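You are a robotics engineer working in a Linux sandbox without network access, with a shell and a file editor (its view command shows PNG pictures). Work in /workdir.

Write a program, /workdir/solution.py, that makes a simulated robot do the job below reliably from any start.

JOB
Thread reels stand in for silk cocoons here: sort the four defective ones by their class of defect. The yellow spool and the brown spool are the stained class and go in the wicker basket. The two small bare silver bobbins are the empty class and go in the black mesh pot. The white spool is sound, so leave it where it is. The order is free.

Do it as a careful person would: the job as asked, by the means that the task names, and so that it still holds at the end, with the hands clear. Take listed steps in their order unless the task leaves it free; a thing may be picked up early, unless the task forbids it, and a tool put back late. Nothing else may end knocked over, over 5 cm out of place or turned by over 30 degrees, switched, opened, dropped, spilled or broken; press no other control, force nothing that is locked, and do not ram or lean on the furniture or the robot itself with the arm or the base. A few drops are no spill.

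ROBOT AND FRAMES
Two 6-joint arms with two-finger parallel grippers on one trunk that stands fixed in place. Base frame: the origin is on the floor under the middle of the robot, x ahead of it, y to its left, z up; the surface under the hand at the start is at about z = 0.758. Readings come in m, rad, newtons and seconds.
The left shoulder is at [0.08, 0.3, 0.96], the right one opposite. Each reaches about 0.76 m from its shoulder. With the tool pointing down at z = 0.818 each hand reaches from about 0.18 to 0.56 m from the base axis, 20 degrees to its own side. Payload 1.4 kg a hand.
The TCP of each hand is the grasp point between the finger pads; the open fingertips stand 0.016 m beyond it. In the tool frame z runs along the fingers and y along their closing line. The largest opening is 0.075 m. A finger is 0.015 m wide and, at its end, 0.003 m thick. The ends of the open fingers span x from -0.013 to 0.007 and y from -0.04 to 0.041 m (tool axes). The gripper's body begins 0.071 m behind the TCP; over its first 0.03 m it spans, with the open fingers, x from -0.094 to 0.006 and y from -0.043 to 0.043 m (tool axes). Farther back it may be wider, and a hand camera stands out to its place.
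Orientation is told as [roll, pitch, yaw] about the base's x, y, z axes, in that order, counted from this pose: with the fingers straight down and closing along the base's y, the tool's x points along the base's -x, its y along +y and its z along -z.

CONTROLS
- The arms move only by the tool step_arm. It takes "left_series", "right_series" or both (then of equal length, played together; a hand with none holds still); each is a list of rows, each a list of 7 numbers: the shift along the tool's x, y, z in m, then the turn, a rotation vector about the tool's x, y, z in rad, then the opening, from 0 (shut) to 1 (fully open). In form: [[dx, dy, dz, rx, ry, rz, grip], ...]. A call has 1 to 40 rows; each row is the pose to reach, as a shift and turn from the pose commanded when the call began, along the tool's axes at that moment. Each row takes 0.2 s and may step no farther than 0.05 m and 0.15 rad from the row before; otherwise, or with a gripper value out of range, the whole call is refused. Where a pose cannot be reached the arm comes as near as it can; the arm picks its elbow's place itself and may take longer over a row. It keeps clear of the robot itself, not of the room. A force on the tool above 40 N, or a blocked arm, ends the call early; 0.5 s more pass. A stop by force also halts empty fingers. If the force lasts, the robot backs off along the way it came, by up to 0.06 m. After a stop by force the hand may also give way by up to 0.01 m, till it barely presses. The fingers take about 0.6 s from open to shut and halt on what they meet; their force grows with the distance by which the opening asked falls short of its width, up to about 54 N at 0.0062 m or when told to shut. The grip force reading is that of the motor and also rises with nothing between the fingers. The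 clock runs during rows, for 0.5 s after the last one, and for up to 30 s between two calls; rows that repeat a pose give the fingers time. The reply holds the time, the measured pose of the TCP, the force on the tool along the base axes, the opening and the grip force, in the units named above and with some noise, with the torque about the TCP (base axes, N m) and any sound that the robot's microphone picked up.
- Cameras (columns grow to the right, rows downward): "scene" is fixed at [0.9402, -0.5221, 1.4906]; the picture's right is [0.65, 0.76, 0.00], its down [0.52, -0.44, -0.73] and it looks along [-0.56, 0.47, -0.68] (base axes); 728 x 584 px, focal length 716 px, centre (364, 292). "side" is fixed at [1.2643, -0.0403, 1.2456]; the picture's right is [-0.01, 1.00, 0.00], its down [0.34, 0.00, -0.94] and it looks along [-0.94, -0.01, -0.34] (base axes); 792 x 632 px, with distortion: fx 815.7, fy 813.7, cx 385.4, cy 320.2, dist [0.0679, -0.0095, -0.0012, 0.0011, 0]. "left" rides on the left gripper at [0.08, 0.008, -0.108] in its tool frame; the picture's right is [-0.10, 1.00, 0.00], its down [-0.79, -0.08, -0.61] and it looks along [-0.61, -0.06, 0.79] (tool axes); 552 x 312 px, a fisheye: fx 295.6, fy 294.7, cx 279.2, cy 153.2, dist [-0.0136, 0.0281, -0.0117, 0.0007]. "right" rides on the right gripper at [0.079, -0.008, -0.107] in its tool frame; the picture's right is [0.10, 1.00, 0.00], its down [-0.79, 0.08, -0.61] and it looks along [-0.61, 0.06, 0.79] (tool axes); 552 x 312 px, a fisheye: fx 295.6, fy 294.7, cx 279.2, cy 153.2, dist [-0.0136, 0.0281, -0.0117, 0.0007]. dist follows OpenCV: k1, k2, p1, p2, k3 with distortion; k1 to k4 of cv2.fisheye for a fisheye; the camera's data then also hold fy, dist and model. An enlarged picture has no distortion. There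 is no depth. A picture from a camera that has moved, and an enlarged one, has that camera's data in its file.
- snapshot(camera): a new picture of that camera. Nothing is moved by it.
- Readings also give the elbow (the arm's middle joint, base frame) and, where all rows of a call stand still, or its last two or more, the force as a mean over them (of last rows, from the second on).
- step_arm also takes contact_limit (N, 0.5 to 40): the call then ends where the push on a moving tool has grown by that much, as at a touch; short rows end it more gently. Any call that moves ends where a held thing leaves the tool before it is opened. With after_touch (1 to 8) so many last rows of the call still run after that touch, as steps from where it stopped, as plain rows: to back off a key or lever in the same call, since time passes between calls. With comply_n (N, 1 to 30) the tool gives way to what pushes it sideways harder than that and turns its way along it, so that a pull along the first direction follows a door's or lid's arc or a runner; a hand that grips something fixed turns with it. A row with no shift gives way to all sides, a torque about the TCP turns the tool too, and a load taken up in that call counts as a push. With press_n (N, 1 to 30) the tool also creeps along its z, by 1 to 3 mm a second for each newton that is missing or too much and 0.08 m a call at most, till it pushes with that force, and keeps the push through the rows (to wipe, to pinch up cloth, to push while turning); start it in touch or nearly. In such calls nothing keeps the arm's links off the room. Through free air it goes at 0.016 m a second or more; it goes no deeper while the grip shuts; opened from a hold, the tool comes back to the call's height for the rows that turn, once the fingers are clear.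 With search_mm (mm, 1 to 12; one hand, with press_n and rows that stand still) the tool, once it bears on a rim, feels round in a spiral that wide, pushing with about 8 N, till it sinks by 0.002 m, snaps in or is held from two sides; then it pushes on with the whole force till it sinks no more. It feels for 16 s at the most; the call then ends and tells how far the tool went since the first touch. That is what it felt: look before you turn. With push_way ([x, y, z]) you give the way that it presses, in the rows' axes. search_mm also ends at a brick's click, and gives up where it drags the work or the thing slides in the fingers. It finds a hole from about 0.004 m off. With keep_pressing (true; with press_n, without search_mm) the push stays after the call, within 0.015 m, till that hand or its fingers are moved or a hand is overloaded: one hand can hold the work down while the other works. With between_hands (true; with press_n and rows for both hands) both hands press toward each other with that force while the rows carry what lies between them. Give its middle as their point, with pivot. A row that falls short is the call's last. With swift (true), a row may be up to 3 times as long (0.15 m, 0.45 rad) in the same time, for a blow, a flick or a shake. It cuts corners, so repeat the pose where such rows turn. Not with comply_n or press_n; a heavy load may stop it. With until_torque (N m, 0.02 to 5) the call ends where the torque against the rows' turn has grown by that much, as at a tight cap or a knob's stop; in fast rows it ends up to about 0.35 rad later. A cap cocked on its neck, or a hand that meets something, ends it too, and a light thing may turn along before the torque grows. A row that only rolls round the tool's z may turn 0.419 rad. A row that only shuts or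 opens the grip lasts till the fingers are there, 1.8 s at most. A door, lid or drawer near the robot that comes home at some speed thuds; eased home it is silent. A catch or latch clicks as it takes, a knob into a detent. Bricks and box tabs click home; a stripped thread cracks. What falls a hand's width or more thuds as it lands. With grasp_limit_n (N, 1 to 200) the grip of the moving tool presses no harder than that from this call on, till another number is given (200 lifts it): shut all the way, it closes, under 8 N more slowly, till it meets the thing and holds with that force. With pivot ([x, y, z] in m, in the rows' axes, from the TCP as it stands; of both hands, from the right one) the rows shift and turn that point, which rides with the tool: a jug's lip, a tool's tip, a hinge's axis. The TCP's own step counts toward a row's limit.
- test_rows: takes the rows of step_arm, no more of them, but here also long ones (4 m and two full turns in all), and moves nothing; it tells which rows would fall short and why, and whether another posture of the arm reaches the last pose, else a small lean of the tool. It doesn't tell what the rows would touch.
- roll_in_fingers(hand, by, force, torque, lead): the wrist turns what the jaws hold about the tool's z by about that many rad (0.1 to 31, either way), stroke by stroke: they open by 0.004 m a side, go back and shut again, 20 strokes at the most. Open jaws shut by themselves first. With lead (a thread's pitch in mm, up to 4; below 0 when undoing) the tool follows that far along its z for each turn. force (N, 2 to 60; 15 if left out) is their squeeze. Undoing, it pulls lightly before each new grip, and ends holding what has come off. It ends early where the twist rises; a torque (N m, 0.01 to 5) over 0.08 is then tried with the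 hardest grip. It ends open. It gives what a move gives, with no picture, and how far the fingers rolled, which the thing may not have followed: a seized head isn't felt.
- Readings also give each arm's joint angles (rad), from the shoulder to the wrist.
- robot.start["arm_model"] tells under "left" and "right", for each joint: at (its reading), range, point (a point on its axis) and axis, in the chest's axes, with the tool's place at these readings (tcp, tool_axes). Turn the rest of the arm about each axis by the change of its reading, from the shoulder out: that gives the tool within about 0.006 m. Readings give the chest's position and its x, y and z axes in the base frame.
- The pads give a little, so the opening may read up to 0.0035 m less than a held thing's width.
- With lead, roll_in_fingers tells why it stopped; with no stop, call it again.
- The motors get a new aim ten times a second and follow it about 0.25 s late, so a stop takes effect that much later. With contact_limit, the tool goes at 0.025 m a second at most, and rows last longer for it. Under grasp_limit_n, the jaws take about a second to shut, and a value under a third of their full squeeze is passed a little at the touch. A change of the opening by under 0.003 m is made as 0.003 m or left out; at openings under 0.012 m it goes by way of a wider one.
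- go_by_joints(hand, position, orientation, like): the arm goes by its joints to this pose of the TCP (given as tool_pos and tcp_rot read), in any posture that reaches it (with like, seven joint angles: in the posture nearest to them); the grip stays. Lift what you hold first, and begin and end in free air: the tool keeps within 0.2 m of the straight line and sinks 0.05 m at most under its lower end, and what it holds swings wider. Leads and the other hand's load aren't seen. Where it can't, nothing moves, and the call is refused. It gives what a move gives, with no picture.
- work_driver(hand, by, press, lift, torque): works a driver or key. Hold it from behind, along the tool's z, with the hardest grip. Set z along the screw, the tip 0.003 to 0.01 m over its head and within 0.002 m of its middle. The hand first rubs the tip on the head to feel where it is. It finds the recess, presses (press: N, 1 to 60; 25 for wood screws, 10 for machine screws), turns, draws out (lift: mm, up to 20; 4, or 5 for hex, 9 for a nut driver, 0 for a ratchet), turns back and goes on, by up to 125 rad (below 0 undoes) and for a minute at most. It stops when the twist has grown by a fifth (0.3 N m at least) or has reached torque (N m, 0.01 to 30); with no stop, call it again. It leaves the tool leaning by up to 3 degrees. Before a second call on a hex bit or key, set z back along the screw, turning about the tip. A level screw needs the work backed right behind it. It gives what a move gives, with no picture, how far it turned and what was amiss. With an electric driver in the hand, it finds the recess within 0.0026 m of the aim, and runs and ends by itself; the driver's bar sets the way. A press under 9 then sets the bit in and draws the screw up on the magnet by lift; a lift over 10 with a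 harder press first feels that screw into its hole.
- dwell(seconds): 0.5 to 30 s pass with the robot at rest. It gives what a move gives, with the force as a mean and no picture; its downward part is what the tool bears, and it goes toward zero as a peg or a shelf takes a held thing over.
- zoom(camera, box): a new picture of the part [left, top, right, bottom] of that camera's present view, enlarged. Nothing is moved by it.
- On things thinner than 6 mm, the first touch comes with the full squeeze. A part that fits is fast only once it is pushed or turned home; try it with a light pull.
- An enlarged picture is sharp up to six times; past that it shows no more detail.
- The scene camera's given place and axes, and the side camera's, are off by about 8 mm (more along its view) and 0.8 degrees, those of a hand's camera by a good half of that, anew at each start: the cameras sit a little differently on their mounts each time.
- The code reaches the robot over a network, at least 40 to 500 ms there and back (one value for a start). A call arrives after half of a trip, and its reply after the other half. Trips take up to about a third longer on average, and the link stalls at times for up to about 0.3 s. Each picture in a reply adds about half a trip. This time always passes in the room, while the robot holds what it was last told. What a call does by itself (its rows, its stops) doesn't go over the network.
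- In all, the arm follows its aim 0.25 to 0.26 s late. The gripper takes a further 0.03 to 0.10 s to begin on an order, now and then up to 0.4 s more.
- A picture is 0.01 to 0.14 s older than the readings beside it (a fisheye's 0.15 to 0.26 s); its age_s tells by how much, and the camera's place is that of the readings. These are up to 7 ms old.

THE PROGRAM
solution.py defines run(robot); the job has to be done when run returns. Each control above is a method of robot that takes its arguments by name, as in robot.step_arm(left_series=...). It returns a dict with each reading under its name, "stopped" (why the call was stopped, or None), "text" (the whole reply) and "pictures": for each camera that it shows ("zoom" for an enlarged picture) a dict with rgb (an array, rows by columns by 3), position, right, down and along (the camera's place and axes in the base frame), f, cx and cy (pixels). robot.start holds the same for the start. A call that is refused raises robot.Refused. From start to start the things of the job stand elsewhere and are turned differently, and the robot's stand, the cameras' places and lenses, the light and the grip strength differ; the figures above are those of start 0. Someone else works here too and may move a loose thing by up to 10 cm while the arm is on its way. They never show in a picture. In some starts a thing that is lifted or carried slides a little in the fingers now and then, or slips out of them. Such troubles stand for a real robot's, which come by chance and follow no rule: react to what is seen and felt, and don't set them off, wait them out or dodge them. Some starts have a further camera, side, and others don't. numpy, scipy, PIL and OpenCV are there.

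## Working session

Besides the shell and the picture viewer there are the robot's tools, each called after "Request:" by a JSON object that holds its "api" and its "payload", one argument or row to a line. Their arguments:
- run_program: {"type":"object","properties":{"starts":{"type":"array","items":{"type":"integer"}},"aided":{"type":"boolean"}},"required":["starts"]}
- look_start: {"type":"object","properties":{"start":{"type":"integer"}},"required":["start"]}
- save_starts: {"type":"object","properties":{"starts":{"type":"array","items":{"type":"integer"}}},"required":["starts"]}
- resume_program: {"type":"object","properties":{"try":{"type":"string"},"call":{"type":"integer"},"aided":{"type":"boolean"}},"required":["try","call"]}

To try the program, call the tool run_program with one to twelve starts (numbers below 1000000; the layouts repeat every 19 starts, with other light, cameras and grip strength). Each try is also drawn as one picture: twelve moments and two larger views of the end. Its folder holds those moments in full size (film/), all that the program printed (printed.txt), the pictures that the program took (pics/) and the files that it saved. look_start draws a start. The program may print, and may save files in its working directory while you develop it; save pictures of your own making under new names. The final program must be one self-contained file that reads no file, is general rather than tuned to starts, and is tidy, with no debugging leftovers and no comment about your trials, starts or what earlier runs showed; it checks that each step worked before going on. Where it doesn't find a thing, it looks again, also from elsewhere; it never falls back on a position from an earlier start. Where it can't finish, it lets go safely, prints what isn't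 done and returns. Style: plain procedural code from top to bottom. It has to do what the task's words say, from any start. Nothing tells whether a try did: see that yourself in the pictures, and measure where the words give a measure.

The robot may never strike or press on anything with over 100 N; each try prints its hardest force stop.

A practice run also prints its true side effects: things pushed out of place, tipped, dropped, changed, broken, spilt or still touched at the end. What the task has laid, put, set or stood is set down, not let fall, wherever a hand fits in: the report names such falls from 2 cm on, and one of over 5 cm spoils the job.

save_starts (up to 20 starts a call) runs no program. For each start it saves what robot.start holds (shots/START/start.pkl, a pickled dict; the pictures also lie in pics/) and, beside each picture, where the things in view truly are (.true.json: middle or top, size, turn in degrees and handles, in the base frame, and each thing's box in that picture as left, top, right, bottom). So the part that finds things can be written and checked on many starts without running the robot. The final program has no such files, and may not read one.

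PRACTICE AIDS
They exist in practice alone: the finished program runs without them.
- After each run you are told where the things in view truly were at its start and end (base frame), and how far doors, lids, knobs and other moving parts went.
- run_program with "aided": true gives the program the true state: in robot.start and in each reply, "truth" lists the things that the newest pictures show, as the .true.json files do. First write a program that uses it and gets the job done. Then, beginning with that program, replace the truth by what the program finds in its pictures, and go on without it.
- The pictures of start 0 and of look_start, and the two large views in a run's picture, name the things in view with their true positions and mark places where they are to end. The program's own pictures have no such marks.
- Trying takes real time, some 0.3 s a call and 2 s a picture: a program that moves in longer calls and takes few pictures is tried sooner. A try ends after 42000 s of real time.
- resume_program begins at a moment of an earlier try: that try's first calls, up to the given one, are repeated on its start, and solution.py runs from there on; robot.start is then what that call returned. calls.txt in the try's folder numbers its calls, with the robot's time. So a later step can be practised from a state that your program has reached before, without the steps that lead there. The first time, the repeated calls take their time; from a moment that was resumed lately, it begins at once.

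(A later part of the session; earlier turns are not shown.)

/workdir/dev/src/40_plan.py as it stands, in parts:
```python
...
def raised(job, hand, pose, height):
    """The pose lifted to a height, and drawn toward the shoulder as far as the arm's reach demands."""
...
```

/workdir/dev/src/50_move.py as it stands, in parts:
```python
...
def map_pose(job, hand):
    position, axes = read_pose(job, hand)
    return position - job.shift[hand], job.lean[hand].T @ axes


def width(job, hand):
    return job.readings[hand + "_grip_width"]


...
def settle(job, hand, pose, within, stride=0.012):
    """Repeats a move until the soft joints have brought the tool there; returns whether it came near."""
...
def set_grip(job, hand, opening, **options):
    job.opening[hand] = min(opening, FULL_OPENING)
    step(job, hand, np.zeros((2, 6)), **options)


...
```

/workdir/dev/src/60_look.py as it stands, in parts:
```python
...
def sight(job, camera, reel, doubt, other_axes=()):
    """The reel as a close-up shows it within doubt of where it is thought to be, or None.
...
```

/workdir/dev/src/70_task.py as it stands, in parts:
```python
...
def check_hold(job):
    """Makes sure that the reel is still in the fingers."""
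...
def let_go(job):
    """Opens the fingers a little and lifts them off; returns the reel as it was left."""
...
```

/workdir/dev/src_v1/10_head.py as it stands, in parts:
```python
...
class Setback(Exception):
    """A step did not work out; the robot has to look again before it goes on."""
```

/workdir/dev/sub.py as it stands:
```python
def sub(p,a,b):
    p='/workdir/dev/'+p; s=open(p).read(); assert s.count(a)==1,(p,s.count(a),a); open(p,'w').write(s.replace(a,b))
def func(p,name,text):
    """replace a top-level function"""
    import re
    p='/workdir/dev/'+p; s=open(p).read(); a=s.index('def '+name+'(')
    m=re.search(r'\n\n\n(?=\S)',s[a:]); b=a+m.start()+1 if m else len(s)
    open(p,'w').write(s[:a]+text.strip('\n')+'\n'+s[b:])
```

```bash
cd /workdir/dev; cat src/35_containers.py src/40_plan.py src/50_move.py
```

```text
def rim_score(pic, feet):
    """How much the pot's rim shows as a dark band, for many places of the pot's foot."""
    rim = feet[:, None] + (POT_HEIGHT - 0.003) * UP + (POT_RADIUS - 0.0013) * ring(28)
    across = unit(np.cross(rim - pic["position"], np.cross(UP, ring(28))))
    half = 0.003 * np.abs(across[..., 2:]) + 0.0013 * np.linalg.norm(across[..., :2], axis=-1, keepdims=True)

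    def paleness(offset):
        light, red, _ = colours(pic, rim + offset * across)
        return light + 1.5 * red

    band = np.maximum(paleness(half / 2), paleness(-half / 2))
    sides = [(paleness(side * (half + 0.0012)) + paleness(side * (half + 0.0028))) / 2 for side in (-1, 1)]
    ridge = np.mean(np.clip((sides - band) / 0.3, -0.3, 1), axis=0)
    return np.mean(ridge * in_picture(pic, project(pic, rim)), -1)


def foot_score(pic, feet):
    """How much there is a dark round foot under a dark wall, for many places of the pot's foot."""
    _, front, side = reel_frame(feet, UP, pic["position"])
    a = np.linspace(-1.6, 1.6, 9)[:, None]
    out = np.cos(a) * front + np.sin(a) * side
    inner = colours(pic, feet[:, None] + (POT_RADIUS - 0.004) * out + 0.004 * UP)
    outer = colours(pic, feet[:, None] + (POT_RADIUS + 0.004) * out)
    wall = colours(pic, feet[:, None] + POT_RADIUS * out + 0.05 * UP)
    edge = np.mean(np.clip((outer[0] + outer[1] - inner[0] - inner[1]) / 0.6, -0.3, 1), -1)
    return edge * np.mean((inner[0] < np.log(100)) & (np.abs(inner[1]) < 0.25) & (wall[0] < np.log(130)), -1)


def find_pot(pic, centre, half):
    """The likeliest middle of the pot's foot in an area, and its score.

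    A hand camera, which is too near to see the foot, goes by the rim alone and also measures its height.
    """
    def best(places):
        scores = np.concatenate([rim_score(pic, part) for part in np.array_split(places, len(places) // 5000 + 1)])
        if not pic["on_hand"]:
            scores = np.sqrt(np.maximum(scores, 0) * np.maximum(foot_score(pic, places), 0))
        return places[scores.argmax()], scores.max()

    heights = np.arange(-4, 5) * 0.003 if pic["on_hand"] else np.zeros(1)
    places = grid(centre, half, 0.003, TABLE + heights)
    if not pic["on_hand"]:
        places = places[foot_score(pic, places) > 0.1]
    if not len(places):
        return None, 0.0
    rough = best(places)[0]
    return best(grid(rough, 0.004, 0.001, rough[2] + heights / 3))


def basket_ring(pose, half, z):
    """Points round the basket's outside at one height; pose is x, y and the turn of its long side."""
    corners = np.repeat([[1, 1], [-1, 1], [-1, -1], [1, -1]], 5, axis=0) * (half - BASKET_CORNER)
    a = np.repeat(np.arange(4), 5) * np.pi / 2 + np.tile(np.linspace(0, np.pi / 2, 5), 4)
    flat = corners + BASKET_CORNER * np.c_[np.cos(a), np.sin(a)]
    return np.c_[flat, np.zeros(20)] @ turn(pose[2] * UP).T + [pose[0], pose[1], z]


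def find_basket(pic):
    """x, y and turn of the basket whose silhouette best covers the picture's wicker, or None."""
    colours(pic, pic["position"])
    light, red, yellow = np.moveaxis(cv2.GaussianBlur(pic["logs"], (0, 0), 2.0), -1, 0)
    fine = pic["logs"][..., 0] - light
    grain = cv2.medianBlur(np.abs(fine), 5)
    wicker = (red > 0.08) & (red < 0.36) & (yellow > 0.12) & (yellow > 0.7 * red) & (grain > 0.03)
    grey = (np.abs(red) < 0.08) & (np.abs(yellow) < 0.12)
    votes = np.where(wicker, 0.6, np.where(grey, -0.05, -0.4)).astype(np.float32)
    votes = cv2.resize(votes, None, fx=0.5, fy=0.5, interpolation=cv2.INTER_AREA)

    def cover(pose):
        shell = np.vstack([basket_ring(pose, BASKET_RIM, TABLE + BASKET_HEIGHT - 0.005),
                           basket_ring(pose, BASKET_FOOT, TABLE)])
        hull = cv2.convexHull(np.round((project(pic, shell) - 0.5) * 8).astype(np.int32))
        mask = cv2.fillConvexPoly(np.zeros(votes.shape, np.uint8), hull, 255, cv2.LINE_AA, 4)
        return float(np.sum(votes * mask)) / 255, np.count_nonzero(mask)

    places = grid([0.6, 0.0], [0.3, 0.7], 0.02, TABLE + 0.05)
    pixels = project(pic, places)
    middle = places[np.argmax(sample(cv2.blur(np.maximum(votes, 0), (71, 71), borderType=cv2.BORDER_CONSTANT), pixels / 2)
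                              * in_picture(pic, pixels))]
    fits = [minimize(lambda p: -cover(p)[0], pose, method="Nelder-Mead",
                     options={"initial_simplex": pose + np.vstack([np.zeros(3), np.diag([0.03, 0.03, 0.3])]),
                              "xatol": 5e-4, "fatol": 2.0})
            for pose in (np.r_[middle[:2], a] for a in np.arange(4) * np.pi / 4)]
    pose = min(fits, key=lambda fit: fit.fun).x
    gain, area = cover(pose)
    trace("basket", pose, area, "%.2f" % (gain / max(area, 1)))
    return pose if area > 2000 and gain > 0.25 * area else None


# ---------------------------------------------------------------- planning on the map
# A pose is a pair: the TCP's position and the tool's axes as the columns of a matrix.

def tool_axes(yaw, tilt):
    """The fingers close level and lean from straight down by tilt toward the compass direction yaw."""
    return turn(yaw * UP) @ turn([0, -tilt, 0]) @ FINGERS_DOWN


def other(hand):
    return "left" if hand == "right" else "right"


def angle_between(yaw, another):
    return abs((yaw - another + np.pi) % (2 * np.pi) - np.pi)


def bearing(job, hand, point):
    dx, dy = point[:2] - job.pivot[hand][:2]
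    return np.arctan2(dy, dx)


def spare_reach(job, hand, position, axes):
    """How far the arm is from being stretched at a pose; below zero also where the wrist is at a limit."""
    position, axes = to_arm(job, hand, (position, axes))
    wrist = position + axes @ WRIST - job.pivot[hand]
    out = unit(wrist * [1, 1, 0])
    normal = np.cross(UP, out)
    link = unit(axes[:, 2] - (axes[:, 2] @ normal) * normal)
    span = wrist - WRIST_LINK * link - 0.02 * out
    length = np.linalg.norm(span)
    fold = np.arccos(np.clip((FOREARM ** 2 + length ** 2 - UPPER_ARM ** 2) / (2 * FOREARM * length), -1, 1))
    bend = np.arctan2(span[2], span @ out) - fold - np.arctan2(link[2], link @ out)
    roll = np.arccos(np.clip(axes[:, 0] @ np.cross(normal, link), -1, 1))
    return min(UPPER_ARM + FOREARM - 0.012 - length, 0.3 * (1.70 - bend), 0.3 * (1.9 - roll), length - 0.17)


def raised(job, hand, pose, height):
    """The pose lifted to a height, and drawn toward the shoulder as far as the arm's reach demands."""
    position = np.r_[pose[0][:2], max(height, pose[0][2])]
    inward = unit((job.pivot[hand] - position) * [1, 1, 0])
    for _ in range(30):
        short = -spare_reach(job, hand, position, pose[1])
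        if short <= 0:
            break
        position = position + inward * np.clip(short, 0.002, 0.01)
    return position, pose[1]


def hand_points(opening, held=None):
    """Points on the hand's surface and on what it holds, in the tool frame."""
    points = [[x, side * (opening / 2 + y), z]
              for z, far, thick in FINGER_SECTIONS for side in (-1, 1) for y in (0, thick)
              for x in np.linspace(far, 0.007, int((0.007 - far) / 0.013) + 2)]
    points += itertools.product(np.linspace(-0.094, 0.007, 5), np.linspace(-0.044, 0.044, 5), [-0.075])
    points += itertools.product(np.linspace(0.0, 0.07, 6), [0.0], [-0.116])
    points += [[0.088 + 0.017 * x, y, -0.122 + 0.017 * z] for x, z, _ in ring(8) for y in (-0.018, 0, 0.018)]
    points = np.array(points)
    return points if held is None else np.vstack([points, reel_points(held)])


def reel_points(reel):
    shape, axis = SHAPES[reel["kind"]], reel["axis"]
    across = unit(np.cross(axis, [0.3, 0.9, 0.1]))
    rim = shape["radius"] * ring(12)[:, :2] @ [across, np.cross(axis, across)]
    return np.vstack([reel["centre"] + rim + end * shape["height"] * axis for end in (-0.5, 0, 0.5)])


def basket_depth(job, points):
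    """How far points lie inside the basket's outer wall (negative outside), at their height."""
    local = np.abs((points - [*job.basket[:2], 0]) @ turn(job.basket[2] * UP))[..., :2]
    rise = np.clip((points[..., 2:] - TABLE) / BASKET_HEIGHT, 0, 1)
    q = local - BASKET_FOOT - rise * (BASKET_RIM - BASKET_FOOT) + BASKET_CORNER
    return BASKET_CORNER - np.linalg.norm(np.maximum(q, 0), axis=-1) - np.minimum(q.max(-1), 0)


def clearance(job, points, but=None):
    """Least distance of the points (..., n, 3) from the pot, the basket and the reels other than but."""
    height = points[..., 2] - TABLE
    gaps = [np.full(height.shape, 0.2)]
    if job.pot is not None:
        wall = np.abs(np.linalg.norm(points[..., :2] - job.pot[:2], axis=-1) - POT_RADIUS + 0.001)
        gaps.append(np.hypot(wall, np.maximum(height - POT_HEIGHT, 0)) - 0.0015)
    if job.basket is not None:
        wall = np.abs(basket_depth(job, points) - BASKET_WALL / 2)
        gaps.append(np.hypot(wall, np.maximum(height - BASKET_HEIGHT + BASKET_WALL / 2, 0)) - BASKET_WALL / 2)
    for reel in job.reels:
        if reel is not but:
            shape, offset = SHAPES[reel["kind"]], points - reel["centre"]
            along = np.abs(offset @ reel["axis"])
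            across = np.sqrt(np.maximum(np.sum(offset ** 2, -1) - along ** 2, 0))
            gaps.append(np.hypot(np.maximum(across - shape["radius"], 0), np.maximum(along - shape["height"] / 2, 0)))
    return np.min(gaps, axis=0).min(-1)


def between(first, last, step, step_angle=0.13):
    """Poses in even steps along the straight way from first (left out) to last."""
    spin = Rotation.from_matrix(first[1].T @ last[1]).as_rotvec()
    count = int(max(np.linalg.norm(last[0] - first[0]) / step, np.linalg.norm(spin) / step_angle)) + 1
    return [(first[0] + t * (last[0] - first[0]), first[1] @ turn(t * spin)) for t in np.arange(1, count + 1) / count]


def swept(points, poses):
    return np.vstack([position + points @ axes.T for position, axes in poses])


def way_clearance(job, points, first, last, but=None):
    return clearance(job, swept(points, [first] + between(first, last, 0.008, 0.08)), but)


def stands(reel):
    return abs(reel["axis"][2]) > 0.7


def view_clearance(job, pose, point, but):
    """How freely the camera of a hand at a pose sees a point."""
    return clearance(job, np.linspace(pose[0] + pose[1] @ (HAND_CAMERA * [1, 0, 1]), point, 50), but)


def bare_share(job, point, radius):
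    """How much of the table within radius of a point shows bare wood."""
    return np.sum(np.linalg.norm(job.wood - point[:2], axis=1) < radius) * 0.005 ** 2 / (np.pi * radius ** 2)


def failures_at(job, reel):
    return [failure for failure in job.failures if distance(failure, reel) < 0.015]


def grasps(job, hand, reel):
    """The ways in which a hand can take a reel, cheapest first."""
    shape, centre = SHAPES[reel["kind"]], reel["centre"]
    out = bearing(job, hand, centre)
    if stands(reel):
        foot = centre[2] - shape["height"] / 2
        ways = [(out + a, 2 * shape["radius"]) for a in np.radians(np.arange(-90, 91, 15))]
    else:
        foot = centre[2] - shape["radius"]
        along = np.arctan2(reel["axis"][1], reel["axis"][0])
        ways = [(along + k * np.pi / 2, shape["height"] if k % 2 else 2 * shape["radius"]) for k in range(4)]
    tips_up = (0.016 if stands(reel) else 0.004) if shape is SPOOL else 0.002
    top = reel_points(reel)[:, 2].max()
    found = []
    for (yaw, width), tilt in itertools.product(ways, np.radians(np.arange(5, 46, 5))):
        axes = tool_axes(yaw, tilt)
        position = centre - axes @ ([-0.002, 0, 0.002] if tips_up > 0.01 else [-0.001, 0, 0.009])
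        position[2] = foot + tips_up - (axes @ [0.0065, 0, 0.016])[2]
        spare = spare_reach(job, hand, position + (top - foot) * UP, axes)
        if min(spare, spare_reach(job, hand, position, axes)) < 0.002:
            continue
        for room in (0.012, 0.007):
            opening = min(width + 2 * room, FULL_OPENING)
            points = hand_points(opening)
            gap = way_clearance(job, points, (position, axes), (position + 0.06 * UP, axes), reel)
            if gap < 0.004 or (position + points[-24:] @ axes.T)[:, 2].min() < TABLE + 0.015:
                continue
            cost = (0.03 / min(gap, 0.025) + 0.8 * angle_between(yaw, out) + 2 * abs(tilt - 0.26)
                    + 60 * (0.012 - room) + 40 * max(0.02 - spare, 0) + 0.3 * (width > 0.04)
                    + 3 * (view_clearance(job, (position, axes), centre, reel) < 0.008)
                    + 4 * sum(f["hand"] == hand and angle_between(f["yaw"], yaw) < 0.4 for f in failures_at(job, reel)))
            if tips_up < 0.01:
                cost += sum(1 - min(bare_share(job, centre + side * opening / 2 * axes[:, 1], 0.008), 1)
                            for side in (-1, 1))
            found.append({"hand": hand, "pose": (position, axes), "yaw": yaw, "tilt": tilt, "width": width,
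                          "opening": opening, "rise": top - foot - tips_up, "cost": cost,
                          "held": dict(reel, centre=(centre - position) @ axes, axis=reel["axis"] @ axes)})
    return sorted(found, key=lambda grasp: grasp["cost"])


def resting_pose(held, place, axes):
    """The pose at which the held reel is over a place and its lowest point is at that place's height."""
    position = place - axes @ held["centre"]
    position[2] = place[2] - (reel_points(held) @ axes.T)[:, 2].min()
    return position, axes


def best_set_down(job, grasp, places, costs, but):
    """The cheapest pose for setting the held reel down at one of the places, leaning as it was taken."""
    def risk(gap):
        return (0.05 / np.clip(gap, 0.001, 0.04)) ** 2

    if not len(places):
        return None
    hand, held = grasp["hand"], grasp["held"]
    points = hand_points(min(grasp["width"] + 0.016, FULL_OPENING), held)
    out = bearing(job, hand, places.mean(0))
    options = []
    for twist in np.radians(np.arange(-75, 76, 15)):
        axes = tool_axes(out + twist, grasp["tilt"])
        positions = places + resting_pose(held, np.zeros(3), axes)[0]
        gaps = clearance(job, positions[:, None] + points @ axes.T, but)
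        options += [(cost + 0.5 * abs(twist), gap, place, out + twist, (position, axes))
                    for cost, gap, place, position in zip(costs, gaps, places, positions) if gap > 0.006]
    best = None
    for cost, gap, place, yaw, pose in sorted(options, key=lambda option: option[0] + risk(option[1])):
        if best and cost + risk(gap) >= best["cost"]:
            break
        spare = min(spare_reach(job, hand, *pose), spare_reach(job, hand, pose[0] + 0.03 * UP, pose[1]))
        if spare > 0.002:
            gap = way_clearance(job, points, pose, raised(job, hand, pose, pose[0][2] + 0.115), but)
            cost += risk(gap) + 30 * max(0.02 - spare, 0)
            if gap > 0.006 and (best is None or cost < best["cost"]):
                best = {"pose": pose, "place": place, "yaw": yaw, "cost": cost, "gap": gap}
    return best


def basket_set_down(job, grasp, but=None):
    places = grid(job.basket, 0.13, 0.015, TABLE + BASKET_FLOOR)
    near = np.linalg.norm(places - job.pivot[grasp["hand"]], axis=1)
    places = places[(basket_depth(job, places) > 0.045) & (near < 0.7)]
    return best_set_down(job, grasp, places, np.zeros(len(places)), but)


def table_set_down(job, grasp, taker, but=None):
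    """A set-down on bare table, well off its edge, from where the hand taker can take the reel on."""
    places = grid([0.5, 0.0], [0.2, 0.3], 0.015, TABLE)
    far = np.linalg.norm((places - job.pivot[taker])[:, :2], axis=1)
    near = np.linalg.norm((places - job.pivot[grasp["hand"]])[:, :2], axis=1)
    edge = np.array([cv2.pointPolygonTest(job.table_outline, tuple(p[:2] * 1000), True) / 1000 for p in places])
    bare = np.array([bare_share(job, place, 0.03) for place in places])
    costs = (25 * np.maximum(far - 0.50, 0) + 40 * np.maximum(0.08 - edge, 0) + 2 * np.maximum(0.9 - bare, 0)
             + 0.06 / np.clip(clearance(job, places[:, None] + [0.02 * UP, 0.1 * UP], but), 1e-3, 0.09))
    usable = (edge > 0.03) & (far < 0.62) & (near < 0.64)
    if job.basket is not None:
        usable &= basket_depth(job, places) < 0
    if job.pot is not None:
        usable &= np.linalg.norm(places - job.pot, axis=1) > POT_RADIUS
    return best_set_down(job, grasp, places[usable], costs[usable], but)


def pot_release(job, grasp, twists, tilts, but=None):
    """The lowest pose at which the held bobbin is inside the pot's rim and the hand is clear of it."""
    hand, held = grasp["hand"], grasp["held"]
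    points = hand_points(grasp["width"] + 0.008, held)
    out = bearing(job, hand, job.pot)
    forward = np.array([np.cos(out), np.sin(out), 0])
    heights = POT_HEIGHT + np.arange(0.03, -0.06, -0.003)
    best = None
    for twist, tilt, ahead in itertools.product(twists, tilts, (0.0, 0.006, -0.006, -0.012)):
        axes = tool_axes(out + twist, tilt)
        positions = job.pot + ahead * forward + heights[:, None] * UP - axes @ held["centre"]
        if min(spare_reach(job, hand, positions[i], axes) for i in (0, 12)) < 0.002:
            continue
        shell = positions[:, None] + points @ axes.T
        clear = ((clearance(job, shell, but) > 0.007) & (clearance(job, shell[:, -60:-36], but) > 0.015)
                 & (shell[..., 2].min(-1) > TABLE + 0.02))
        lowest = np.argmin(np.r_[clear, False]) - 1
        cost = 30 * heights[lowest] + 0.5 * abs(twist) + 0.3 * tilt + 25 * abs(ahead)
        if lowest >= 0 and (best is None or cost < best["cost"]):
            best = {"pose": (positions[lowest], axes), "twist": twist, "yaw": out + twist, "tilt": tilt, "cost": cost}
    return best


def best_end(job, grasp, but=None):
    """Where a grasped reel is best taken: into its container or, at a price, toward the other hand."""
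    hand, container = grasp["hand"], job.pot if grasp["held"]["kind"] == "bobbin" else job.basket
    if container is None:
        return None
    if container is job.pot:
        end = pot_release(job, grasp, np.radians([0, -20, 20, -40, 40]), np.radians(np.arange(15, 81, 5)), but)
    else:
        end = basket_set_down(job, grasp, but)
    other_is_nearer = container[1] * SIDE[hand] < 0
    if end is None or other_is_nearer and end["cost"] > 7:
        relay = table_set_down(job, grasp, other(hand), but)
        if relay:
            relay["cost"] += 6 if other_is_nearer else 60
            end = relay if end is None or relay["cost"] < end["cost"] else end
    return end


def best_grasp(job, reel):
    """The grasp, of either hand, that with its way on costs least; None if there is none."""
    best, least = None, np.inf
    ways = sorted(grasps(job, "left", reel) + grasps(job, "right", reel), key=lambda grasp: grasp["cost"])
    tried = set()
    for grasp in ways:
        sort = grasp["hand"], grasp["width"], reel["kind"] == "bobbin" or grasp["tilt"]
        if sort not in tried and grasp["cost"] + 1.5 < least:
            tried.add(sort)
            end = best_end(job, grasp, reel)
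            if end and grasp["cost"] + end["cost"] < least:
                best, least = grasp, grasp["cost"] + end["cost"]
    trace("plan", reel["kind"], reel["centre"].round(3), best and (best["hand"], round(np.degrees(best["tilt"])), round(np.degrees(best["yaw"] - bearing(job, best["hand"], reel["centre"]))), best["opening"], round(best["cost"], 1), round(least, 1)))
    return best


# ---------------------------------------------------------------- moving the arms
# An arm's readings differ from the map by a shift and a lean, which its camera measures as it works.

def to_arm(job, hand, pose):
    return pose[0] + job.shift[hand], job.lean[hand] @ pose[1]


def read_pose(job, hand):
    axes = Rotation.from_euler("xyz", job.readings[hand + "_tcp_rot"]).as_matrix() @ FINGERS_DOWN
    return np.array(job.readings[hand + "_tool_pos"]), axes


def map_pose(job, hand):
    position, axes = read_pose(job, hand)
    return position - job.shift[hand], job.lean[hand].T @ axes


def width(job, hand):
    return job.readings[hand + "_grip_width"]


def step(job, hand, moves, **options):
    """Plays shifts and turns on one arm with its present grip."""
    rows = [[float(v) for v in (*move, job.opening[hand] / FULL_OPENING)] for move in moves]
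    job.readings = job.robot.step_arm(**{hand + "_series": rows}, **options)
    trace("step", hand, "%.1f" % job.readings["t"], map_pose(job, hand)[0].round(4), "F", job.readings[hand + "_force"], "w", width(job, hand), job.readings["stopped"] or "", list(options) or "")
    if job.readings["stopped"]:
        raise Setback(job.readings["stopped"])


def play(job, hand, poses, stride=0.025):
    """Moves straight through poses on the map."""
    way = [read_pose(job, hand)]
    for pose in poses:
        way += between(way[-1], to_arm(job, hand, pose), stride)
    for first in range(0, len(way) - 1, 38):
        origin, axes = way[first]
        moves = [[*((p - origin) @ axes), *Rotation.from_matrix(axes.T @ r).as_rotvec()]
                 for p, r in way[first + 1:first + 39]]
        step(job, hand, moves + moves[-1:])


def settle(job, hand, pose, within, stride=0.012):
    """Repeats a move until the soft joints have brought the tool there; returns whether it came near."""
    for tries in range(6):
        position, axes = map_pose(job, hand)
        miss = np.abs(position - pose[0])
        if np.all(miss < within) and np.trace(axes.T @ pose[1]) > 1 + 2 * np.cos(0.04):
            return True
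        if tries == 5 or tries >= 3 and miss.max() > 0.012:
            trace("unsettled", (miss * 1e3).round(1))
            return miss.max() < 0.008
        play(job, hand, [pose], stride)


def lower(job, hand, pose, within):
    if not settle(job, hand, pose, within):
        raise Setback("something is in the hand's way")


def set_grip(job, hand, opening, **options):
    job.opening[hand] = min(opening, FULL_OPENING)
    step(job, hand, np.zeros((2, 6)), **options)


def travel(job, hand, goal, margin=0.025, least=0.0):
    """Goes up, across and down to a pose, as low as clears everything and at the least height given."""
    start = map_pose(job, hand)
    held = job.grasp["held"] if job.grasp and job.grasp["hand"] == hand else None
    points = hand_points(max(width(job, hand), job.opening[hand]), held)
    best = None
    for height in np.arange(max(min(start[0][2], goal[0][2]), least), TABLE + 0.28, 0.012):
        rise, over = raised(job, hand, start, height), raised(job, hand, goal, height)
        across = swept(points, [rise] + between(rise, over, 0.012))
        gap = min(clearance(job, across), across[:, 2].min() - TABLE)
        if best is None or gap > best[0]:
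            best = gap, rise, over
        if gap >= margin:
            break
    if best:
        settle(job, hand, best[1], 0.008, 0.02)
    play(job, hand, [best[2], goal] if best else [goal])


def park(job, hand):
    """Swings an arm out to its side, where it hides nothing and leaves room for the other."""
    yaw = SIDE[hand] * np.radians(55)
    position = job.pivot[hand] + [0.31 * np.cos(yaw), 0.31 * np.sin(yaw), -0.03]
    if np.linalg.norm(read_pose(job, hand)[0] - position) > 0.04:
        travel(job, hand, (position - job.shift[hand], tool_axes(yaw, 0.0)), 0.04, TABLE + 0.165)
```

```bash
cd /workdir/dev; cat src/60_look.py src/70_task.py; cat devtrace.py build.sh lg.sh
```

```text
# ---------------------------------------------------------------- looking

def prepared(job, camera, pic, enlarged=False):
    """A picture with its camera's pose on the map."""
    pic = dict(pic, on_hand=camera in SIDE, enlarged=enlarged, cast=job.cast[camera])
    if camera in SIDE:
        position, axes = map_pose(job, camera)
        pic["position"], pic["axes"] = position + axes @ job.eye[camera], axes @ job.eye_axes[camera]
    else:
        pic["position"], pic["axes"] = pic["position"] + job.scene_shift, camera_axes(pic)
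    return pic


def picture(job, camera):
    return prepared(job, camera, job.robot.snapshot(camera=camera)["pictures"][camera])


def close_up(job, camera, point, radius):
    """An enlarged picture of what lies within radius of a point; None if the point is out of view."""
    view = prepared(job, camera, job.robot.start["pictures"][camera])
    pixel = project(view, point)
    half = radius * view["f"] / np.linalg.norm(point - view["position"])
    if not in_picture(view, pixel, -half / 3):
        return None
    box = np.r_[np.maximum(pixel - half, 0), np.minimum(pixel + half, view["rgb"].shape[1::-1])]
    return prepared(job, camera, job.robot.zoom(camera=camera, box=np.round(box).tolist())["pictures"]["zoom"], True)


def calibrate(job, hand):
    """Finds where the hand's camera really sits from how it sees the open fingers."""
    position, axes = map_pose(job, hand)
    pic = close_up(job, hand, position, 0.022 + width(job, hand) / 2)
    points, tangents = [], []
    for side in (-1, 1):
        corners = (FINGER_OUTLINE + [0, width(job, hand) / 2, 0]) * [1, side, 1]
        for a, b, count in zip(corners[:-1], corners[1:], (10, 5, 3, 12, 6)):
            points += list(np.linspace(a, b, count + 2)[1:-1])
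            tangents += [unit(b - a)] * count
    points, tangents = position + np.array(points) @ axes.T, np.array(tangents) @ axes.T
    seen = np.ones(len(points), bool)
    offsets = grid([0, 0], 0.0108, 0.0012, np.arange(-5, 6) * 0.002) @ pic["axes"].T
    rough = offsets[edge_score(pic, points + offsets[:, None], tangents, seen, 0.0008).argmax()]
    offset, support = fit_outline(pic, lambda o: (points + o, tangents, seen), rough, [0.003] * 3, 0.0015)
    trace("calibrate", hand, (offset @ axes * 1e3).round(1), "support %.2f" % support, "before %.2f" % job.eye_support[hand])
    if support > max(job.eye_support[hand], 0.55):
        job.eye[hand], job.eye_support[hand] = job.eye[hand] - offset @ axes, support


def sight(job, camera, reel, doubt, other_axes=()):
    """The reel as a close-up shows it within doubt of where it is thought to be, or None.

    A clear outline close to that place counts even where the colours, given as "looks", do not agree.
    """
    shape, centre = SHAPES[reel["kind"]], reel["centre"]
    pic = close_up(job, camera, centre, doubt + 0.012 + shape["height"] / 2)
    if pic is None:
        return None
    places = centre + grid([0, 0], min(doubt, 0.02), 0.0012, 0.0) @ pic["axes"].T
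    poses = []
    for axis in (reel["axis"], *other_axes):
        scores = edge_score(pic, *reel_outline(shape, places, axis, pic["position"], 24), 0.0012)
        poses += [(places[i], axis) for i in peaks(places, scores, 0.2, 0.004, 3)]
    if stands(reel):
        poses += find_standing(pic, shape, centre, doubt, centre[2] - shape["height"] / 2)[:4]
    elif doubt > 0.02:
        poses += find_lying(pic, shape, centre, doubt, centre[2] - shape["radius"])[:6]
    best, most = None, 0.0
    for fit in filter(None, (fit_reel(pic, shape, *pose) for pose in poses)):
        aside = np.linalg.norm(np.cross(fit["centre"] - centre, unit(centre - pic["position"])))
        agrees = fit["kind"] == reel["kind"]
        merit = fit["support"] + 0.1 * agrees - 4 * aside
        trace("  fit", fit["kind"], "%.2f aside %.1f" % (fit["support"], aside * 1e3))
        if fit["support"] > (0.7 if agrees else 0.8) and (agrees or aside < 0.02) and merit > most:
            best, most = dict(fit, kind=reel["kind"], looks=fit["kind"]), merit
    trace("sight", camera, reel["kind"], "doubt", doubt, best and ("dev", ((best["centre"] - centre) * 1e3).round(1), "axis", best["axis"].round(3), "%.2f" % best["support"], best["looks"], best["dbg"]))
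    return best


def identify(job, camera, rough):
    """A roughly found reel as a close-up shows and names it, ready for the map; None if it is none."""
    seen = sight(job, camera, rough, 0.008)
    if not seen or not seen["looks"] or seen["support"] < 0.76:
        return None
    reel = at_rest(job, dict(seen, kind=seen["looks"]))
    return None if reel["kind"] == "bobbin" and reel["sorted"] else reel


def align(job, hand, reel, seen, trust):
    """Corrects the arm's shift, and by the share trust its lean, so that the reel as seen falls on the map's."""
    position, axes = map_pose(job, hand)
    in_tool = (seen["centre"] - position) @ axes
    tip = np.cross(UP, seen["axis"] * np.sign(seen["axis"][2]))
    if stands(reel) and np.linalg.norm(tip) < 0.15:
        job.lean[hand] = job.lean[hand] @ turn(trust * (0.5 if reel["kind"] == "bobbin" else 1) * tip)
    position, axes = map_pose(job, hand)
    job.shift[hand] = job.shift[hand] + position + axes @ in_tool - reel["centre"]
    trace("align", hand, "shift", (job.shift[hand] * 1e3).round(1), "lean", np.degrees(Rotation.from_matrix(job.lean[hand]).as_rotvec()).round(1))


def look_from_above(job, hand, point, but=None, skip=0):
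    """Brings the hand's camera to bear on a point, from the first side with a free view, skipping some."""
    poses = []
    for twist in (0.0, 0.6, -0.6, 1.1, -1.1):
        yaw = bearing(job, hand, point) + twist
        position = np.r_[point[:2] - 0.095 * np.array([np.cos(yaw), np.sin(yaw)]), TABLE]
        poses.append(raised(job, hand, (position, tool_axes(yaw, 0.1)), TABLE + 0.155))
    free = [pose for pose in poses if view_clearance(job, pose, point, but) > 0.012] or poses
    travel(job, hand, free[skip % len(free)])
    if job.eye_support[hand] < 0.85:
        calibrate(job, hand)


def approach(job, hand, reel):
    """Finds a mapped reel with the hand's camera and ties the arm to the map by it.

    A large difference counts as the arm's error only if the scene camera shows the reel unmoved,
    now or in the next survey.
    """
    look_from_above(job, hand, reel["centre"], reel, len(failures_at(job, reel)))
    seen = sight(job, hand, reel, 0.075)
    if not seen:
        lose_track(job, reel)
    if distance(seen, reel) > 0.018 and np.linalg.norm(reel["centre"] - job.doubted) > 0.005:
        if not sight(job, "scene", reel, 0.003):
            job.doubted = reel["centre"]
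            reel.update(at_rest(job, seen))
            raise Setback(f"the {reel['kind']} is not where it was")
    align(job, hand, reel, seen, 0.7)
    job.aligned.add(hand)
    if other(hand) not in job.aligned:
        job.shift[other(hand)] = job.shift[hand] * [1, 1, 0]


# ---------------------------------------------------------------- keeping the map

def distance(reel, another):
    return np.linalg.norm(reel["centre"] - another["centre"])


def floor_at(job, point):
    return TABLE + BASKET_FLOOR * (job.basket is not None and basket_depth(job, point) > 0)


def at_rest(job, seen):
    """A reel for the map: upright or flat, and slid along the line of sight until it rests on the floor."""
    shape = SHAPES[seen["kind"]]
    height = floor_at(job, seen["centre"]) + (shape["height"] / 2 if stands(seen) else shape["radius"])
    ray = seen["centre"] - seen["eye"]
    centre = seen["eye"] + ray * (height - seen["eye"][2]) / ray[2]
    if seen["kind"] == "bobbin":
        inside = job.pot is not None and np.linalg.norm((centre - job.pot)[:2]) < POT_RADIUS
    else:
        inside = floor_at(job, centre) > TABLE
    return {"kind": seen["kind"], "centre": centre, "axis": UP if stands(seen) else unit(seen["axis"] * [1, 1, 0]),
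            "sorted": bool(inside)}


def remember(job, seen):
    """Puts the reels that were seen on the map; of the old ones, those least like them fill up the count."""
    reels = []
    for kind, count in STOCK.items():
        count -= bool(job.grasp and job.grasp["held"]["kind"] == kind)
        new = [reel for reel in seen if reel["kind"] == kind]
        old = [reel for reel in job.reels if reel["kind"] == kind
               and all(distance(reel, n) > 0.018 or reel["sorted"] != n["sorted"] for n in new)]
        old.sort(key=lambda reel: (not reel["sorted"], -min((distance(reel, n) for n in new), default=0)))
        reels += (new + old)[:count]
    job.reels = reels


def lose_track(job, reel):
    job.reels = [r for r in job.reels if r is not reel]
    job.hints.append(reel["centre"])
    raise Setback(f"the {reel['kind']} is not to be seen where it was")


def gauge_scene(job):
    """Corrects the scene camera's distance by the size at which it sees the spools, and maps the bare wood."""
    pic = picture(job, "scene")
    spools = [sight(job, "scene", reel, 0.008) for reel in find_reels(pic, *WORK_AREA) if reel["kind"] != "bobbin"]
    errors = [spool["centre"][2] - TABLE - SPOOL["height"] / 2 for spool in spools if spool]
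    if errors:
        job.scene_shift = -np.median(errors) * pic["axes"][:, 2] / pic["axes"][2, 2]
        pic["position"] = pic["position"] + job.scene_shift
    trace("gauge", np.round(errors, 4), job.scene_shift)
    places = grid([0.6, 0.0], [0.4, 0.7], 0.005, TABLE)
    wood = (in_picture(pic, project(pic, places)) & is_wood(pic, places)).reshape(281, 161).astype(np.uint8)
    job.wood = places[wood.ravel() > 0][:, :2]
    _, patches, sizes, _ = cv2.connectedComponentsWithStats(cv2.erode(wood, np.ones((3, 3))))
    top = np.isin(patches.ravel(), 1 + np.flatnonzero(sizes[1:, cv2.CC_STAT_AREA] > 300))
    job.table_outline = cv2.convexHull((places[top, :2] * 1000).astype(np.float32))


def survey(job):
    """Parks the arms and brings the map up to date with what the scene camera sees."""
    for hand in SIDE:
        park(job, hand)
    pic = picture(job, "scene")
    basket = find_basket(pic)
    if basket is not None:
        for reel in job.reels:
            if reel["sorted"] and reel["kind"] != "bobbin":
                reel["centre"] = reel["centre"] + np.r_[basket[:2] - job.basket[:2], 0]
        job.basket = basket
    pot, score = find_pot(pic, *WORK_AREA)
    if score > 0.33:
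        job.pot = pot
    seen = []
    for rough in find_reels(pic, *WORK_AREA):
        if job.pot is not None and np.linalg.norm((rough["centre"] - job.pot)[:2]) < POT_RADIUS:
            continue
        known = [r for r in job.reels if r["kind"] == rough["kind"] and distance(r, rough) < 0.003 and stands(r)]
        reel = known[0] if known else identify(job, "scene", rough)
        if reel:
            seen.append(reel)
        elif not job.searched:
            job.hints.append(rough["centre"])
    remember(job, seen)
    trace("survey", job.basket, job.pot, "%.2f" % score, [(r["kind"][:2], r["centre"].round(3).tolist(), "S" if r["sorted"] else "", "" if stands(r) else "L") for r in job.reels])


def lacking(job):
    """The things that are not on the map."""
    kinds = [reel["kind"] for reel in job.reels]
    return ([kind for kind, count in STOCK.items() if kinds.count(kind) < count]
            + ["pot"] * (job.pot is None) + ["basket"] * (job.basket is None))


def inspect(job, camera, point):
    """Adds to the map what it lacks and a close-up shows round a point, standing or lying."""
    pic = close_up(job, camera, point, 0.12)
    if pic is None:
        return
    if job.pot is None:
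        pot, score = find_pot(pic, point, 0.08)
        job.pot = np.r_[pot[:2], TABLE] if score > 0.5 else None
    if job.basket is None and camera in SIDE:
        job.basket = find_basket(picture(job, camera))
    for rough in find_reels(pic, point, 0.085, floor_at(job, point), (find_standing, find_lying)):
        if rough["kind"] in lacking(job) and all(distance(rough, reel) > 0.02 for reel in job.reels):
            reel = identify(job, camera, rough)
            if reel and reel["kind"] in lacking(job):
                job.reels.append(reel)
                trace("found", camera, job.reels[-1])


def search(job):
    """Looks for what the map lacks, from the likeliest places outward, with the scene camera and the hands."""
    hints = np.array([[*hint[:2], TABLE] for hint in job.hints or [WORK_AREA[0]]])
    cells = np.vstack([hints, grid(*WORK_AREA, 0.14, TABLE)])
    far = np.linalg.norm(cells[:, None] - hints, axis=2).min(1)
    for (low, high), by_hand in itertools.product(((0, 0.01), (0.01, 0.22), (0.22, 2)), (False, True)):
        for i in sorted(np.flatnonzero((far >= low) & (far < high)), key=lambda i: (by_hand and cells[i, 1] > 0.05, far[i])):
            if not lacking(job):
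                return
            hand = "left" if cells[i, 1] > 0.05 else "right"
            park(job, other(hand))
            if not by_hand:
                park(job, hand)
                inspect(job, "scene", cells[i])
                continue
            if not job.aligned and job.reels:
                approach(job, hand, min(job.reels, key=lambda reel: np.linalg.norm(reel["centre"] - job.pivot[hand])))
            job.opening[hand] = 0.06
            look_from_above(job, hand, cells[i])
            inspect(job, hand, cells[i])


# ---------------------------------------------------------------- the steps of the job

def pick(job, reel, grasp):
    """Takes a reel, correcting the hand by its camera all the way down."""
    hand, (position, axes) = grasp["hand"], grasp["pose"]
    park(job, other(hand))
    job.opening[hand] = grasp["opening"]
    over = position + (grasp["rise"] + 0.012) * UP
    near = raised(job, hand, (over + axes @ [0.018, 0, -0.024], axes), over[2] + 0.025)
    try:
        approach(job, hand, reel)
        travel(job, hand, near, 0.02)
        for pose, within, doubt, trust in ((near, 0.008, 0.02, 0.7), ((over, axes), 0.003, 0.012, 0.7),
                                           (grasp["pose"], 0.003, 0.008, 0.0)):
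            lower(job, hand, pose, within)
            seen = sight(job, hand, reel, doubt)
            if not seen or distance(seen, reel) > doubt:
                lose_track(job, reel)
            align(job, hand, reel, seen, trust)
        lower(job, hand, grasp["pose"], [0.003, 0.003, 0.0015 if reel["kind"] == "bobbin" else 0.003])
        set_grip(job, hand, 0.0, grasp_limit_n=GRIP_FORCE)
        if abs(width(job, hand) - grasp["width"]) > 0.005:
            set_grip(job, hand, grasp["opening"])
            raise Setback(f"the fingers missed the {reel['kind']}")
    except Setback:
        job.failures.append({"centre": reel["centre"], "hand": hand, "yaw": grasp["yaw"]})
        raise
    job.reels, job.grasp = [r for r in job.reels if r is not reel], grasp


def check_hold(job):
    """Makes sure that the reel is still in the fingers."""
    hand, kind = job.grasp["hand"], job.grasp["held"]["kind"]
    if width(job, hand) < 0.006:
        job.grasp = None
        job.hints.append(map_pose(job, hand)[0])
        raise Setback(f"the {kind} slipped out of the fingers")


def measure_hold(job):
    """Measures how the reel sits in the fingers, and the lean of the hand that brings it back as it stood."""
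    check_hold(job)
    grasp, held = job.grasp, job.grasp["held"]
    position, axes = map_pose(job, grasp["hand"])
    reel = dict(held, centre=position + axes @ held["centre"], axis=axes @ held["axis"])
    seen = sight(job, grasp["hand"], reel, 0.015, [axes @ turn([0, a, 0]) @ held["axis"] for a in (-0.3, 0.3)])
    if seen and abs((seen["centre"] - position) @ axes[:, 1]) < 0.008:
        axis = seen["axis"] @ axes * np.sign(seen["axis"] @ reel["axis"])
        grasp["tilt"] = np.clip(grasp["tilt"] + np.arcsin(np.cross(held["axis"], axis)[1]), 0.0, 0.95)
        grasp["held"] = dict(held, centre=(seen["centre"] - position) @ axes, axis=axis)
        trace("held", ((grasp["held"]["centre"] - held["centre"]) * 1e3).round(1), "tilt %.0f" % np.degrees(grasp["tilt"]))


def let_go(job):
    """Opens the fingers a little and lifts them off; returns the reel as it was left."""
    check_hold(job)
    hand, held = job.grasp["hand"], job.grasp["held"]
    position, axes = map_pose(job, hand)
    job.grasp = None
    job.hints.append(position)
    set_grip(job, hand, width(job, hand) + 0.016)
    settle(job, hand, raised(job, hand, map_pose(job, hand), position[2] + 0.04), 0.008)
    return dict(held, centre=position + axes @ held["centre"], axis=axes @ held["axis"])


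def set_down(job, end):
    """Lowers the held reel until the table or the basket's floor bears it, and lets go."""
    grasp, hand = job.grasp, job.grasp["hand"]
    position, axes = end["pose"]
    into_basket = floor_at(job, end["place"]) > TABLE
    travel(job, hand, raised(job, hand, end["pose"], position[2] + (0.115 if into_basket else 0.03)))
    if into_basket and np.linalg.norm(job.basket - job.doubted) > 0.01:
        basket = find_basket(picture(job, "scene"))
        if basket is not None and np.linalg.norm(basket[:2] - job.basket[:2]) > 0.025:
            job.doubted = job.basket
            raise Setback("the basket is not where it was")
    play(job, hand, [raised(job, hand, end["pose"], position[2] + 0.035)], 0.015)
    measure_hold(job)
    axes = tool_axes(end["yaw"], grasp["tilt"])
    position = resting_pose(grasp["held"], end["place"], axes)[0]
    lower(job, hand, (position + 0.012 * UP, axes), 0.005)
    for _ in range(4):
        before = map_pose(job, hand)[0][2]
        step(job, hand, np.zeros((6, 6)), press_n=2, push_way=(-UP @ map_pose(job, hand)[1]).tolist())
        height = map_pose(job, hand)[0][2]
        if height < position[2] - 0.025:
            raise Setback("nothing bears the reel")
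        if height > before - 0.002:
            break
    trace("down", round((height - position[2]) * 1e3, 1))
    reel = let_go(job)
    seen = sight(job, hand, reel, 0.015)
    if not seen:
        raise Setback(f"the {reel['kind']} did not stay as it was set down")
    job.reels.append(at_rest(job, seen))
    job.hints.pop()


def drop_in_pot(job, end):
    """Brings the held bobbin inside the pot's rim, checked by the hand's camera, and lets go."""
    grasp, hand = job.grasp, job.grasp["hand"]
    for tilt in sorted({min(end["tilt"], 0.8), end["tilt"]}):
        axes = tool_axes(end["yaw"], tilt)
        position = job.pot + (POT_HEIGHT + 0.04) * UP - axes @ grasp["held"]["centre"]
        pose = raised(job, hand, (position, axes), TABLE)
        travel(job, hand, pose, 0.02)
        settle(job, hand, pose, 0.008)
        pot, score = find_pot(picture(job, hand), job.pot, 0.1)
        trace("pot", ((pot - job.pot) * 1e3).round(1), "%.2f" % score, "tilt %.0f" % np.degrees(tilt))
        if score > 0.38 and np.linalg.norm(pot - job.pot) < 0.025:
            job.shift[hand] = job.shift[hand] + pot - job.pot
        elif score > 0.55 or np.linalg.norm(job.pot - job.doubted) > 0.01:
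            job.doubted = job.pot
            raise Setback("the pot is not where it was")
    measure_hold(job)
    end = pot_release(job, grasp, [end["twist"]], [end["tilt"]]) or end
    lower(job, hand, (end["pose"][0] + 0.025 * UP, end["pose"][1]), 0.004)
    lower(job, hand, end["pose"], 0.004)
    let_go(job)
    job.reels.append({"kind": "bobbin", "centre": job.pot + 0.01 * UP, "axis": UP, "sorted": True})
    job.hints.pop()


def deliver(job):
    """Takes the held reel to its container, or to the other hand's reach, or else back onto the table."""
    grasp, hand = job.grasp, job.grasp["hand"]
    position, axes = map_pose(job, hand)
    settle(job, hand, raised(job, hand, (position, axes), TABLE + 0.06), 0.012)
    measure_hold(job)
    end = best_end(job, grasp) or table_set_down(job, grasp, hand)
    trace("end", end and {k: v for k, v in end.items() if k != "pose"})
    if end is None:
        raise Setback("there is no free place for the reel")
    (set_down if "place" in end else drop_in_pot)(job, end)


def sort_next(job):
    """Moves one reel on its way; returns whether there was one that could be moved."""
    if not job.grasp:
        if lacking(job) and (job.hints or not job.searched):
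            search(job)
        job.hints, job.searched = [], True
        plans = ((reel, best_grasp(job, reel)) for reel in job.reels if reel["kind"] in CONTAINER and not reel["sorted"])
        reel, grasp = next((plan for plan in plans if plan[1]), (None, None))
        if not grasp:
            return False
        pick(job, reel, grasp)
    deliver(job)
    return True


def new_job(robot):
    pictures = robot.start["pictures"]
    job = SimpleNamespace(
        robot=robot, readings=robot.start, opening=dict.fromkeys(SIDE, FULL_OPENING), grasp=None,
        reels=[], pot=None, basket=None, wood=None, table_outline=None,
        hints=[], searched=False, failures=[], doubted=np.zeros(3),
        shift={hand: np.zeros(3) for hand in SIDE}, lean={hand: np.eye(3) for hand in SIDE}, aligned=set(),
        pivot={hand: np.array([0.06, 0.3 * side, 0.96]) for hand, side in SIDE.items()},
        eye={hand: HAND_CAMERA * [1, side, 1] for hand, side in SIDE.items()}, eye_support=dict.fromkeys(SIDE, 0.0),
        scene_shift=np.zeros(3), cast={camera: colour_cast(pic) for camera, pic in pictures.items()})
    job.eye_axes = {hand: read_pose(job, hand)[1].T @ camera_axes(pictures[hand]) for hand in SIDE}
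    return job


def run(robot):
    job = new_job(robot)
    for _ in range(24):
        try:
            if job.wood is None:
                for hand in SIDE:
                    park(job, hand)
                gauge_scene(job)
            if job.grasp:
                set_grip(job, job.grasp["hand"], 0.0)
                check_hold(job)
            survey(job)
            if not sort_next(job):
                break
        except (Setback, robot.Refused) as trouble:
            trace("SETBACK", trouble)
            print(f"Looking again: {trouble}"[:90])
    left = [reel["kind"] for reel in job.reels if reel["kind"] in CONTAINER and not reel["sorted"]]
    print("Not done:", left, lacking(job)) if left or lacking(job) else print("Done.")


# ---- development only
import time as _time, pickle as _pickle
_log = open("log.txt", "w")
_last = {}
np.set_printoptions(precision=4, suppress=True, linewidth=200)
def trace(*a):
    print(" ".join(str(x) for x in a).replace("np.float64", "").replace("array", ""), file=_log, flush=True)
class _Spy:
    def __init__(s, r):
        s.r = r; s.start = r.start; s.Refused = r.Refused; s.n = 0; s.k = 0; s.note(r.start)
    def note(s, rep):
        for t in rep.get("truth") or []:
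            if any(w in t["name"] for w in ("spool", "bobbin", "pot", "basket")) and "centre" in t:
                c = np.array(t["centre"]); old = _last.setdefault(t["name"], [])
                if not any(np.linalg.norm(c - o) < 0.002 for o in old):
                    old.append(c); trace("   TRUTH", t["name"], c, t.get("yaw"))
        if rep.get("sound") or "hear" in rep.get("text", "").lower() or "sound" in rep.get("text", "").lower():
            trace("   SOUND", rep.get("sound"), [l for l in rep["text"].splitlines() if "sound" in l.lower() or "hear" in l.lower()])
    def __getattr__(s, name):
        def call(**kw):
            rep = getattr(s.r, name)(**kw); s.n += 1
            if name in ("zoom", "snapshot"):
                s.k += 1; trace("  [call %d pic %d %s %s]" % (s.n, s.k, name, kw))
            s.note(rep); return rep
        return call
_prepared = prepared
_pics = []
def prepared(job, camera, pic, enlarged=False):
    out = _prepared(job, camera, pic, enlarged)
    if pic is not job.robot.start["pictures"][camera]:
        rec = {k: v for k, v in out.items() if k != "rgb"}
        rec.update(camera=camera, n=job.robot.k, call=job.robot.n, jpg=cv2.imencode(".png", pic["rgb"])[1].tobytes() if False else None,
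                   tool={h: map_pose(job, h) for h in SIDE}, width={h: width(job, h) for h in SIDE})
        _pics.append(rec)
    return out
_sight = sight
_sights = []
def sight(job, camera, reel, doubt, other_axes=()):
    k = job.robot.k
    out = _sight(job, camera, reel, doubt, other_axes)
    if job.robot.k > k: _sights.append(dict(n=job.robot.k, camera=camera, reel=dict(reel), doubt=doubt, other_axes=other_axes, out=out))
    return out
_run = run
def run(robot):
    t0 = _time.process_time()
    try:
        _run(_Spy(robot))
    except Exception:
        import traceback; trace(traceback.format_exc()); print("EXC", traceback.format_exc()[-300:])
    trace("cpu", round(_time.process_time() - t0))
    _pickle.dump(_pics, open("pics.pkl", "wb")); _pickle.dump(_sights, open("sights.pkl", "wb"))
#!/bin/bash
# build.sh [final]
cd /workdir/dev
if [ "$1" = final ]; then cat src/*.py | grep -v '^\s*trace(\|# trace($' > ../solution.py; else cat src/*.py devtrace.py > ../solution.py; fi
python3 -m py_compile ../solution.py && wc -l ../solution.py
#!/bin/bash
# lg.sh run pattern : compact log
for d in "${@:2}"; do echo "== $d"; grep -E "$1" /workdir/runs/$d/log.txt | cut -c1-${W:-190}; done
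```

```bash
cd /workdir/dev; cat sub.py; python3 - <<'E'
from sub import *
p='src/70_task.py'
func(p,'let_go','''def let_go(job):
    """Opens the fingers a little and lifts them off; returns the reel if the camera saw it stay in its place."""
    check_hold(job)
    hand, held = job.grasp["hand"], job.grasp["held"]
    position, axes = map_pose(job, hand)
    job.grasp = None
    job.hints.append(position)
    set_grip(job, hand, width(job, hand) + 0.016)
    seen = sight(job, hand, dict(held, centre=position + axes @ held["centre"], axis=axes @ held["axis"]), 0.015)
    settle(job, hand, raised(job, hand, map_pose(job, hand), position[2] + 0.04), 0.008)
    return seen
''')
sub(p,'''    reel = let_go(job)
    seen = sight(job, hand, reel, 0.015)
    if not seen:
        raise Setback(f"the {reel['kind']} did not stay as it was set down")
''','''    seen = let_go(job)
    if not seen:
        raise Setback(f"the {grasp['held']['kind']} did not stay as it was set down")
''')
E
./build.sh
```

```text
def sub(p,a,b):
    p='/workdir/dev/'+p; s=open(p).read(); assert s.count(a)==1,(p,s.count(a),a); open(p,'w').write(s.replace(a,b))
def func(p,name,text):
    """replace a top-level function"""
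    import re
    p='/workdir/dev/'+p; s=open(p).read(); a=s.index('def '+name+'(')
    m=re.search(r'\n\n\n(?=\S)',s[a:]); b=a+m.start()+1 if m else len(s)
    open(p,'w').write(s[:a]+text.strip('\n')+'\n'+s[b:])
1313 ../solution.py
```

```bash
cd /workdir/dev; python3 - <<'E'
from sub import *
p='src/70_task.py'
func(p,'let_go','''def let_go(job):
    """Opens the fingers a little; returns the reel as it was held last."""
    check_hold(job)
    hand, held = job.grasp["hand"], job.grasp["held"]
    position, axes = map_pose(job, hand)
    job.grasp = None
    job.hints.append(position)
    set_grip(job, hand, width(job, hand) + 0.016)
    return dict(held, centre=position + axes @ held["centre"], axis=axes @ held["axis"])


def lift(job, hand, by):
    position, axes = map_pose(job, hand)
    settle(job, hand, raised(job, hand, (position, axes), position[2] + by), 0.008)
''')
sub(p,'''    seen = let_go(job)
    if not seen:
''','''    seen = sight(job, hand, let_go(job), 0.015)
    lift(job, hand, 0.04)
    if not seen:
''')
sub(p,'''    let_go(job)
    job.reels.append({"kind": "bobbin"''','''    let_go(job)
    lift(job, hand, 0.04)
    job.reels.append({"kind": "bobbin"''')
E
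./build.sh
```

```text
1318 ../solution.py
```

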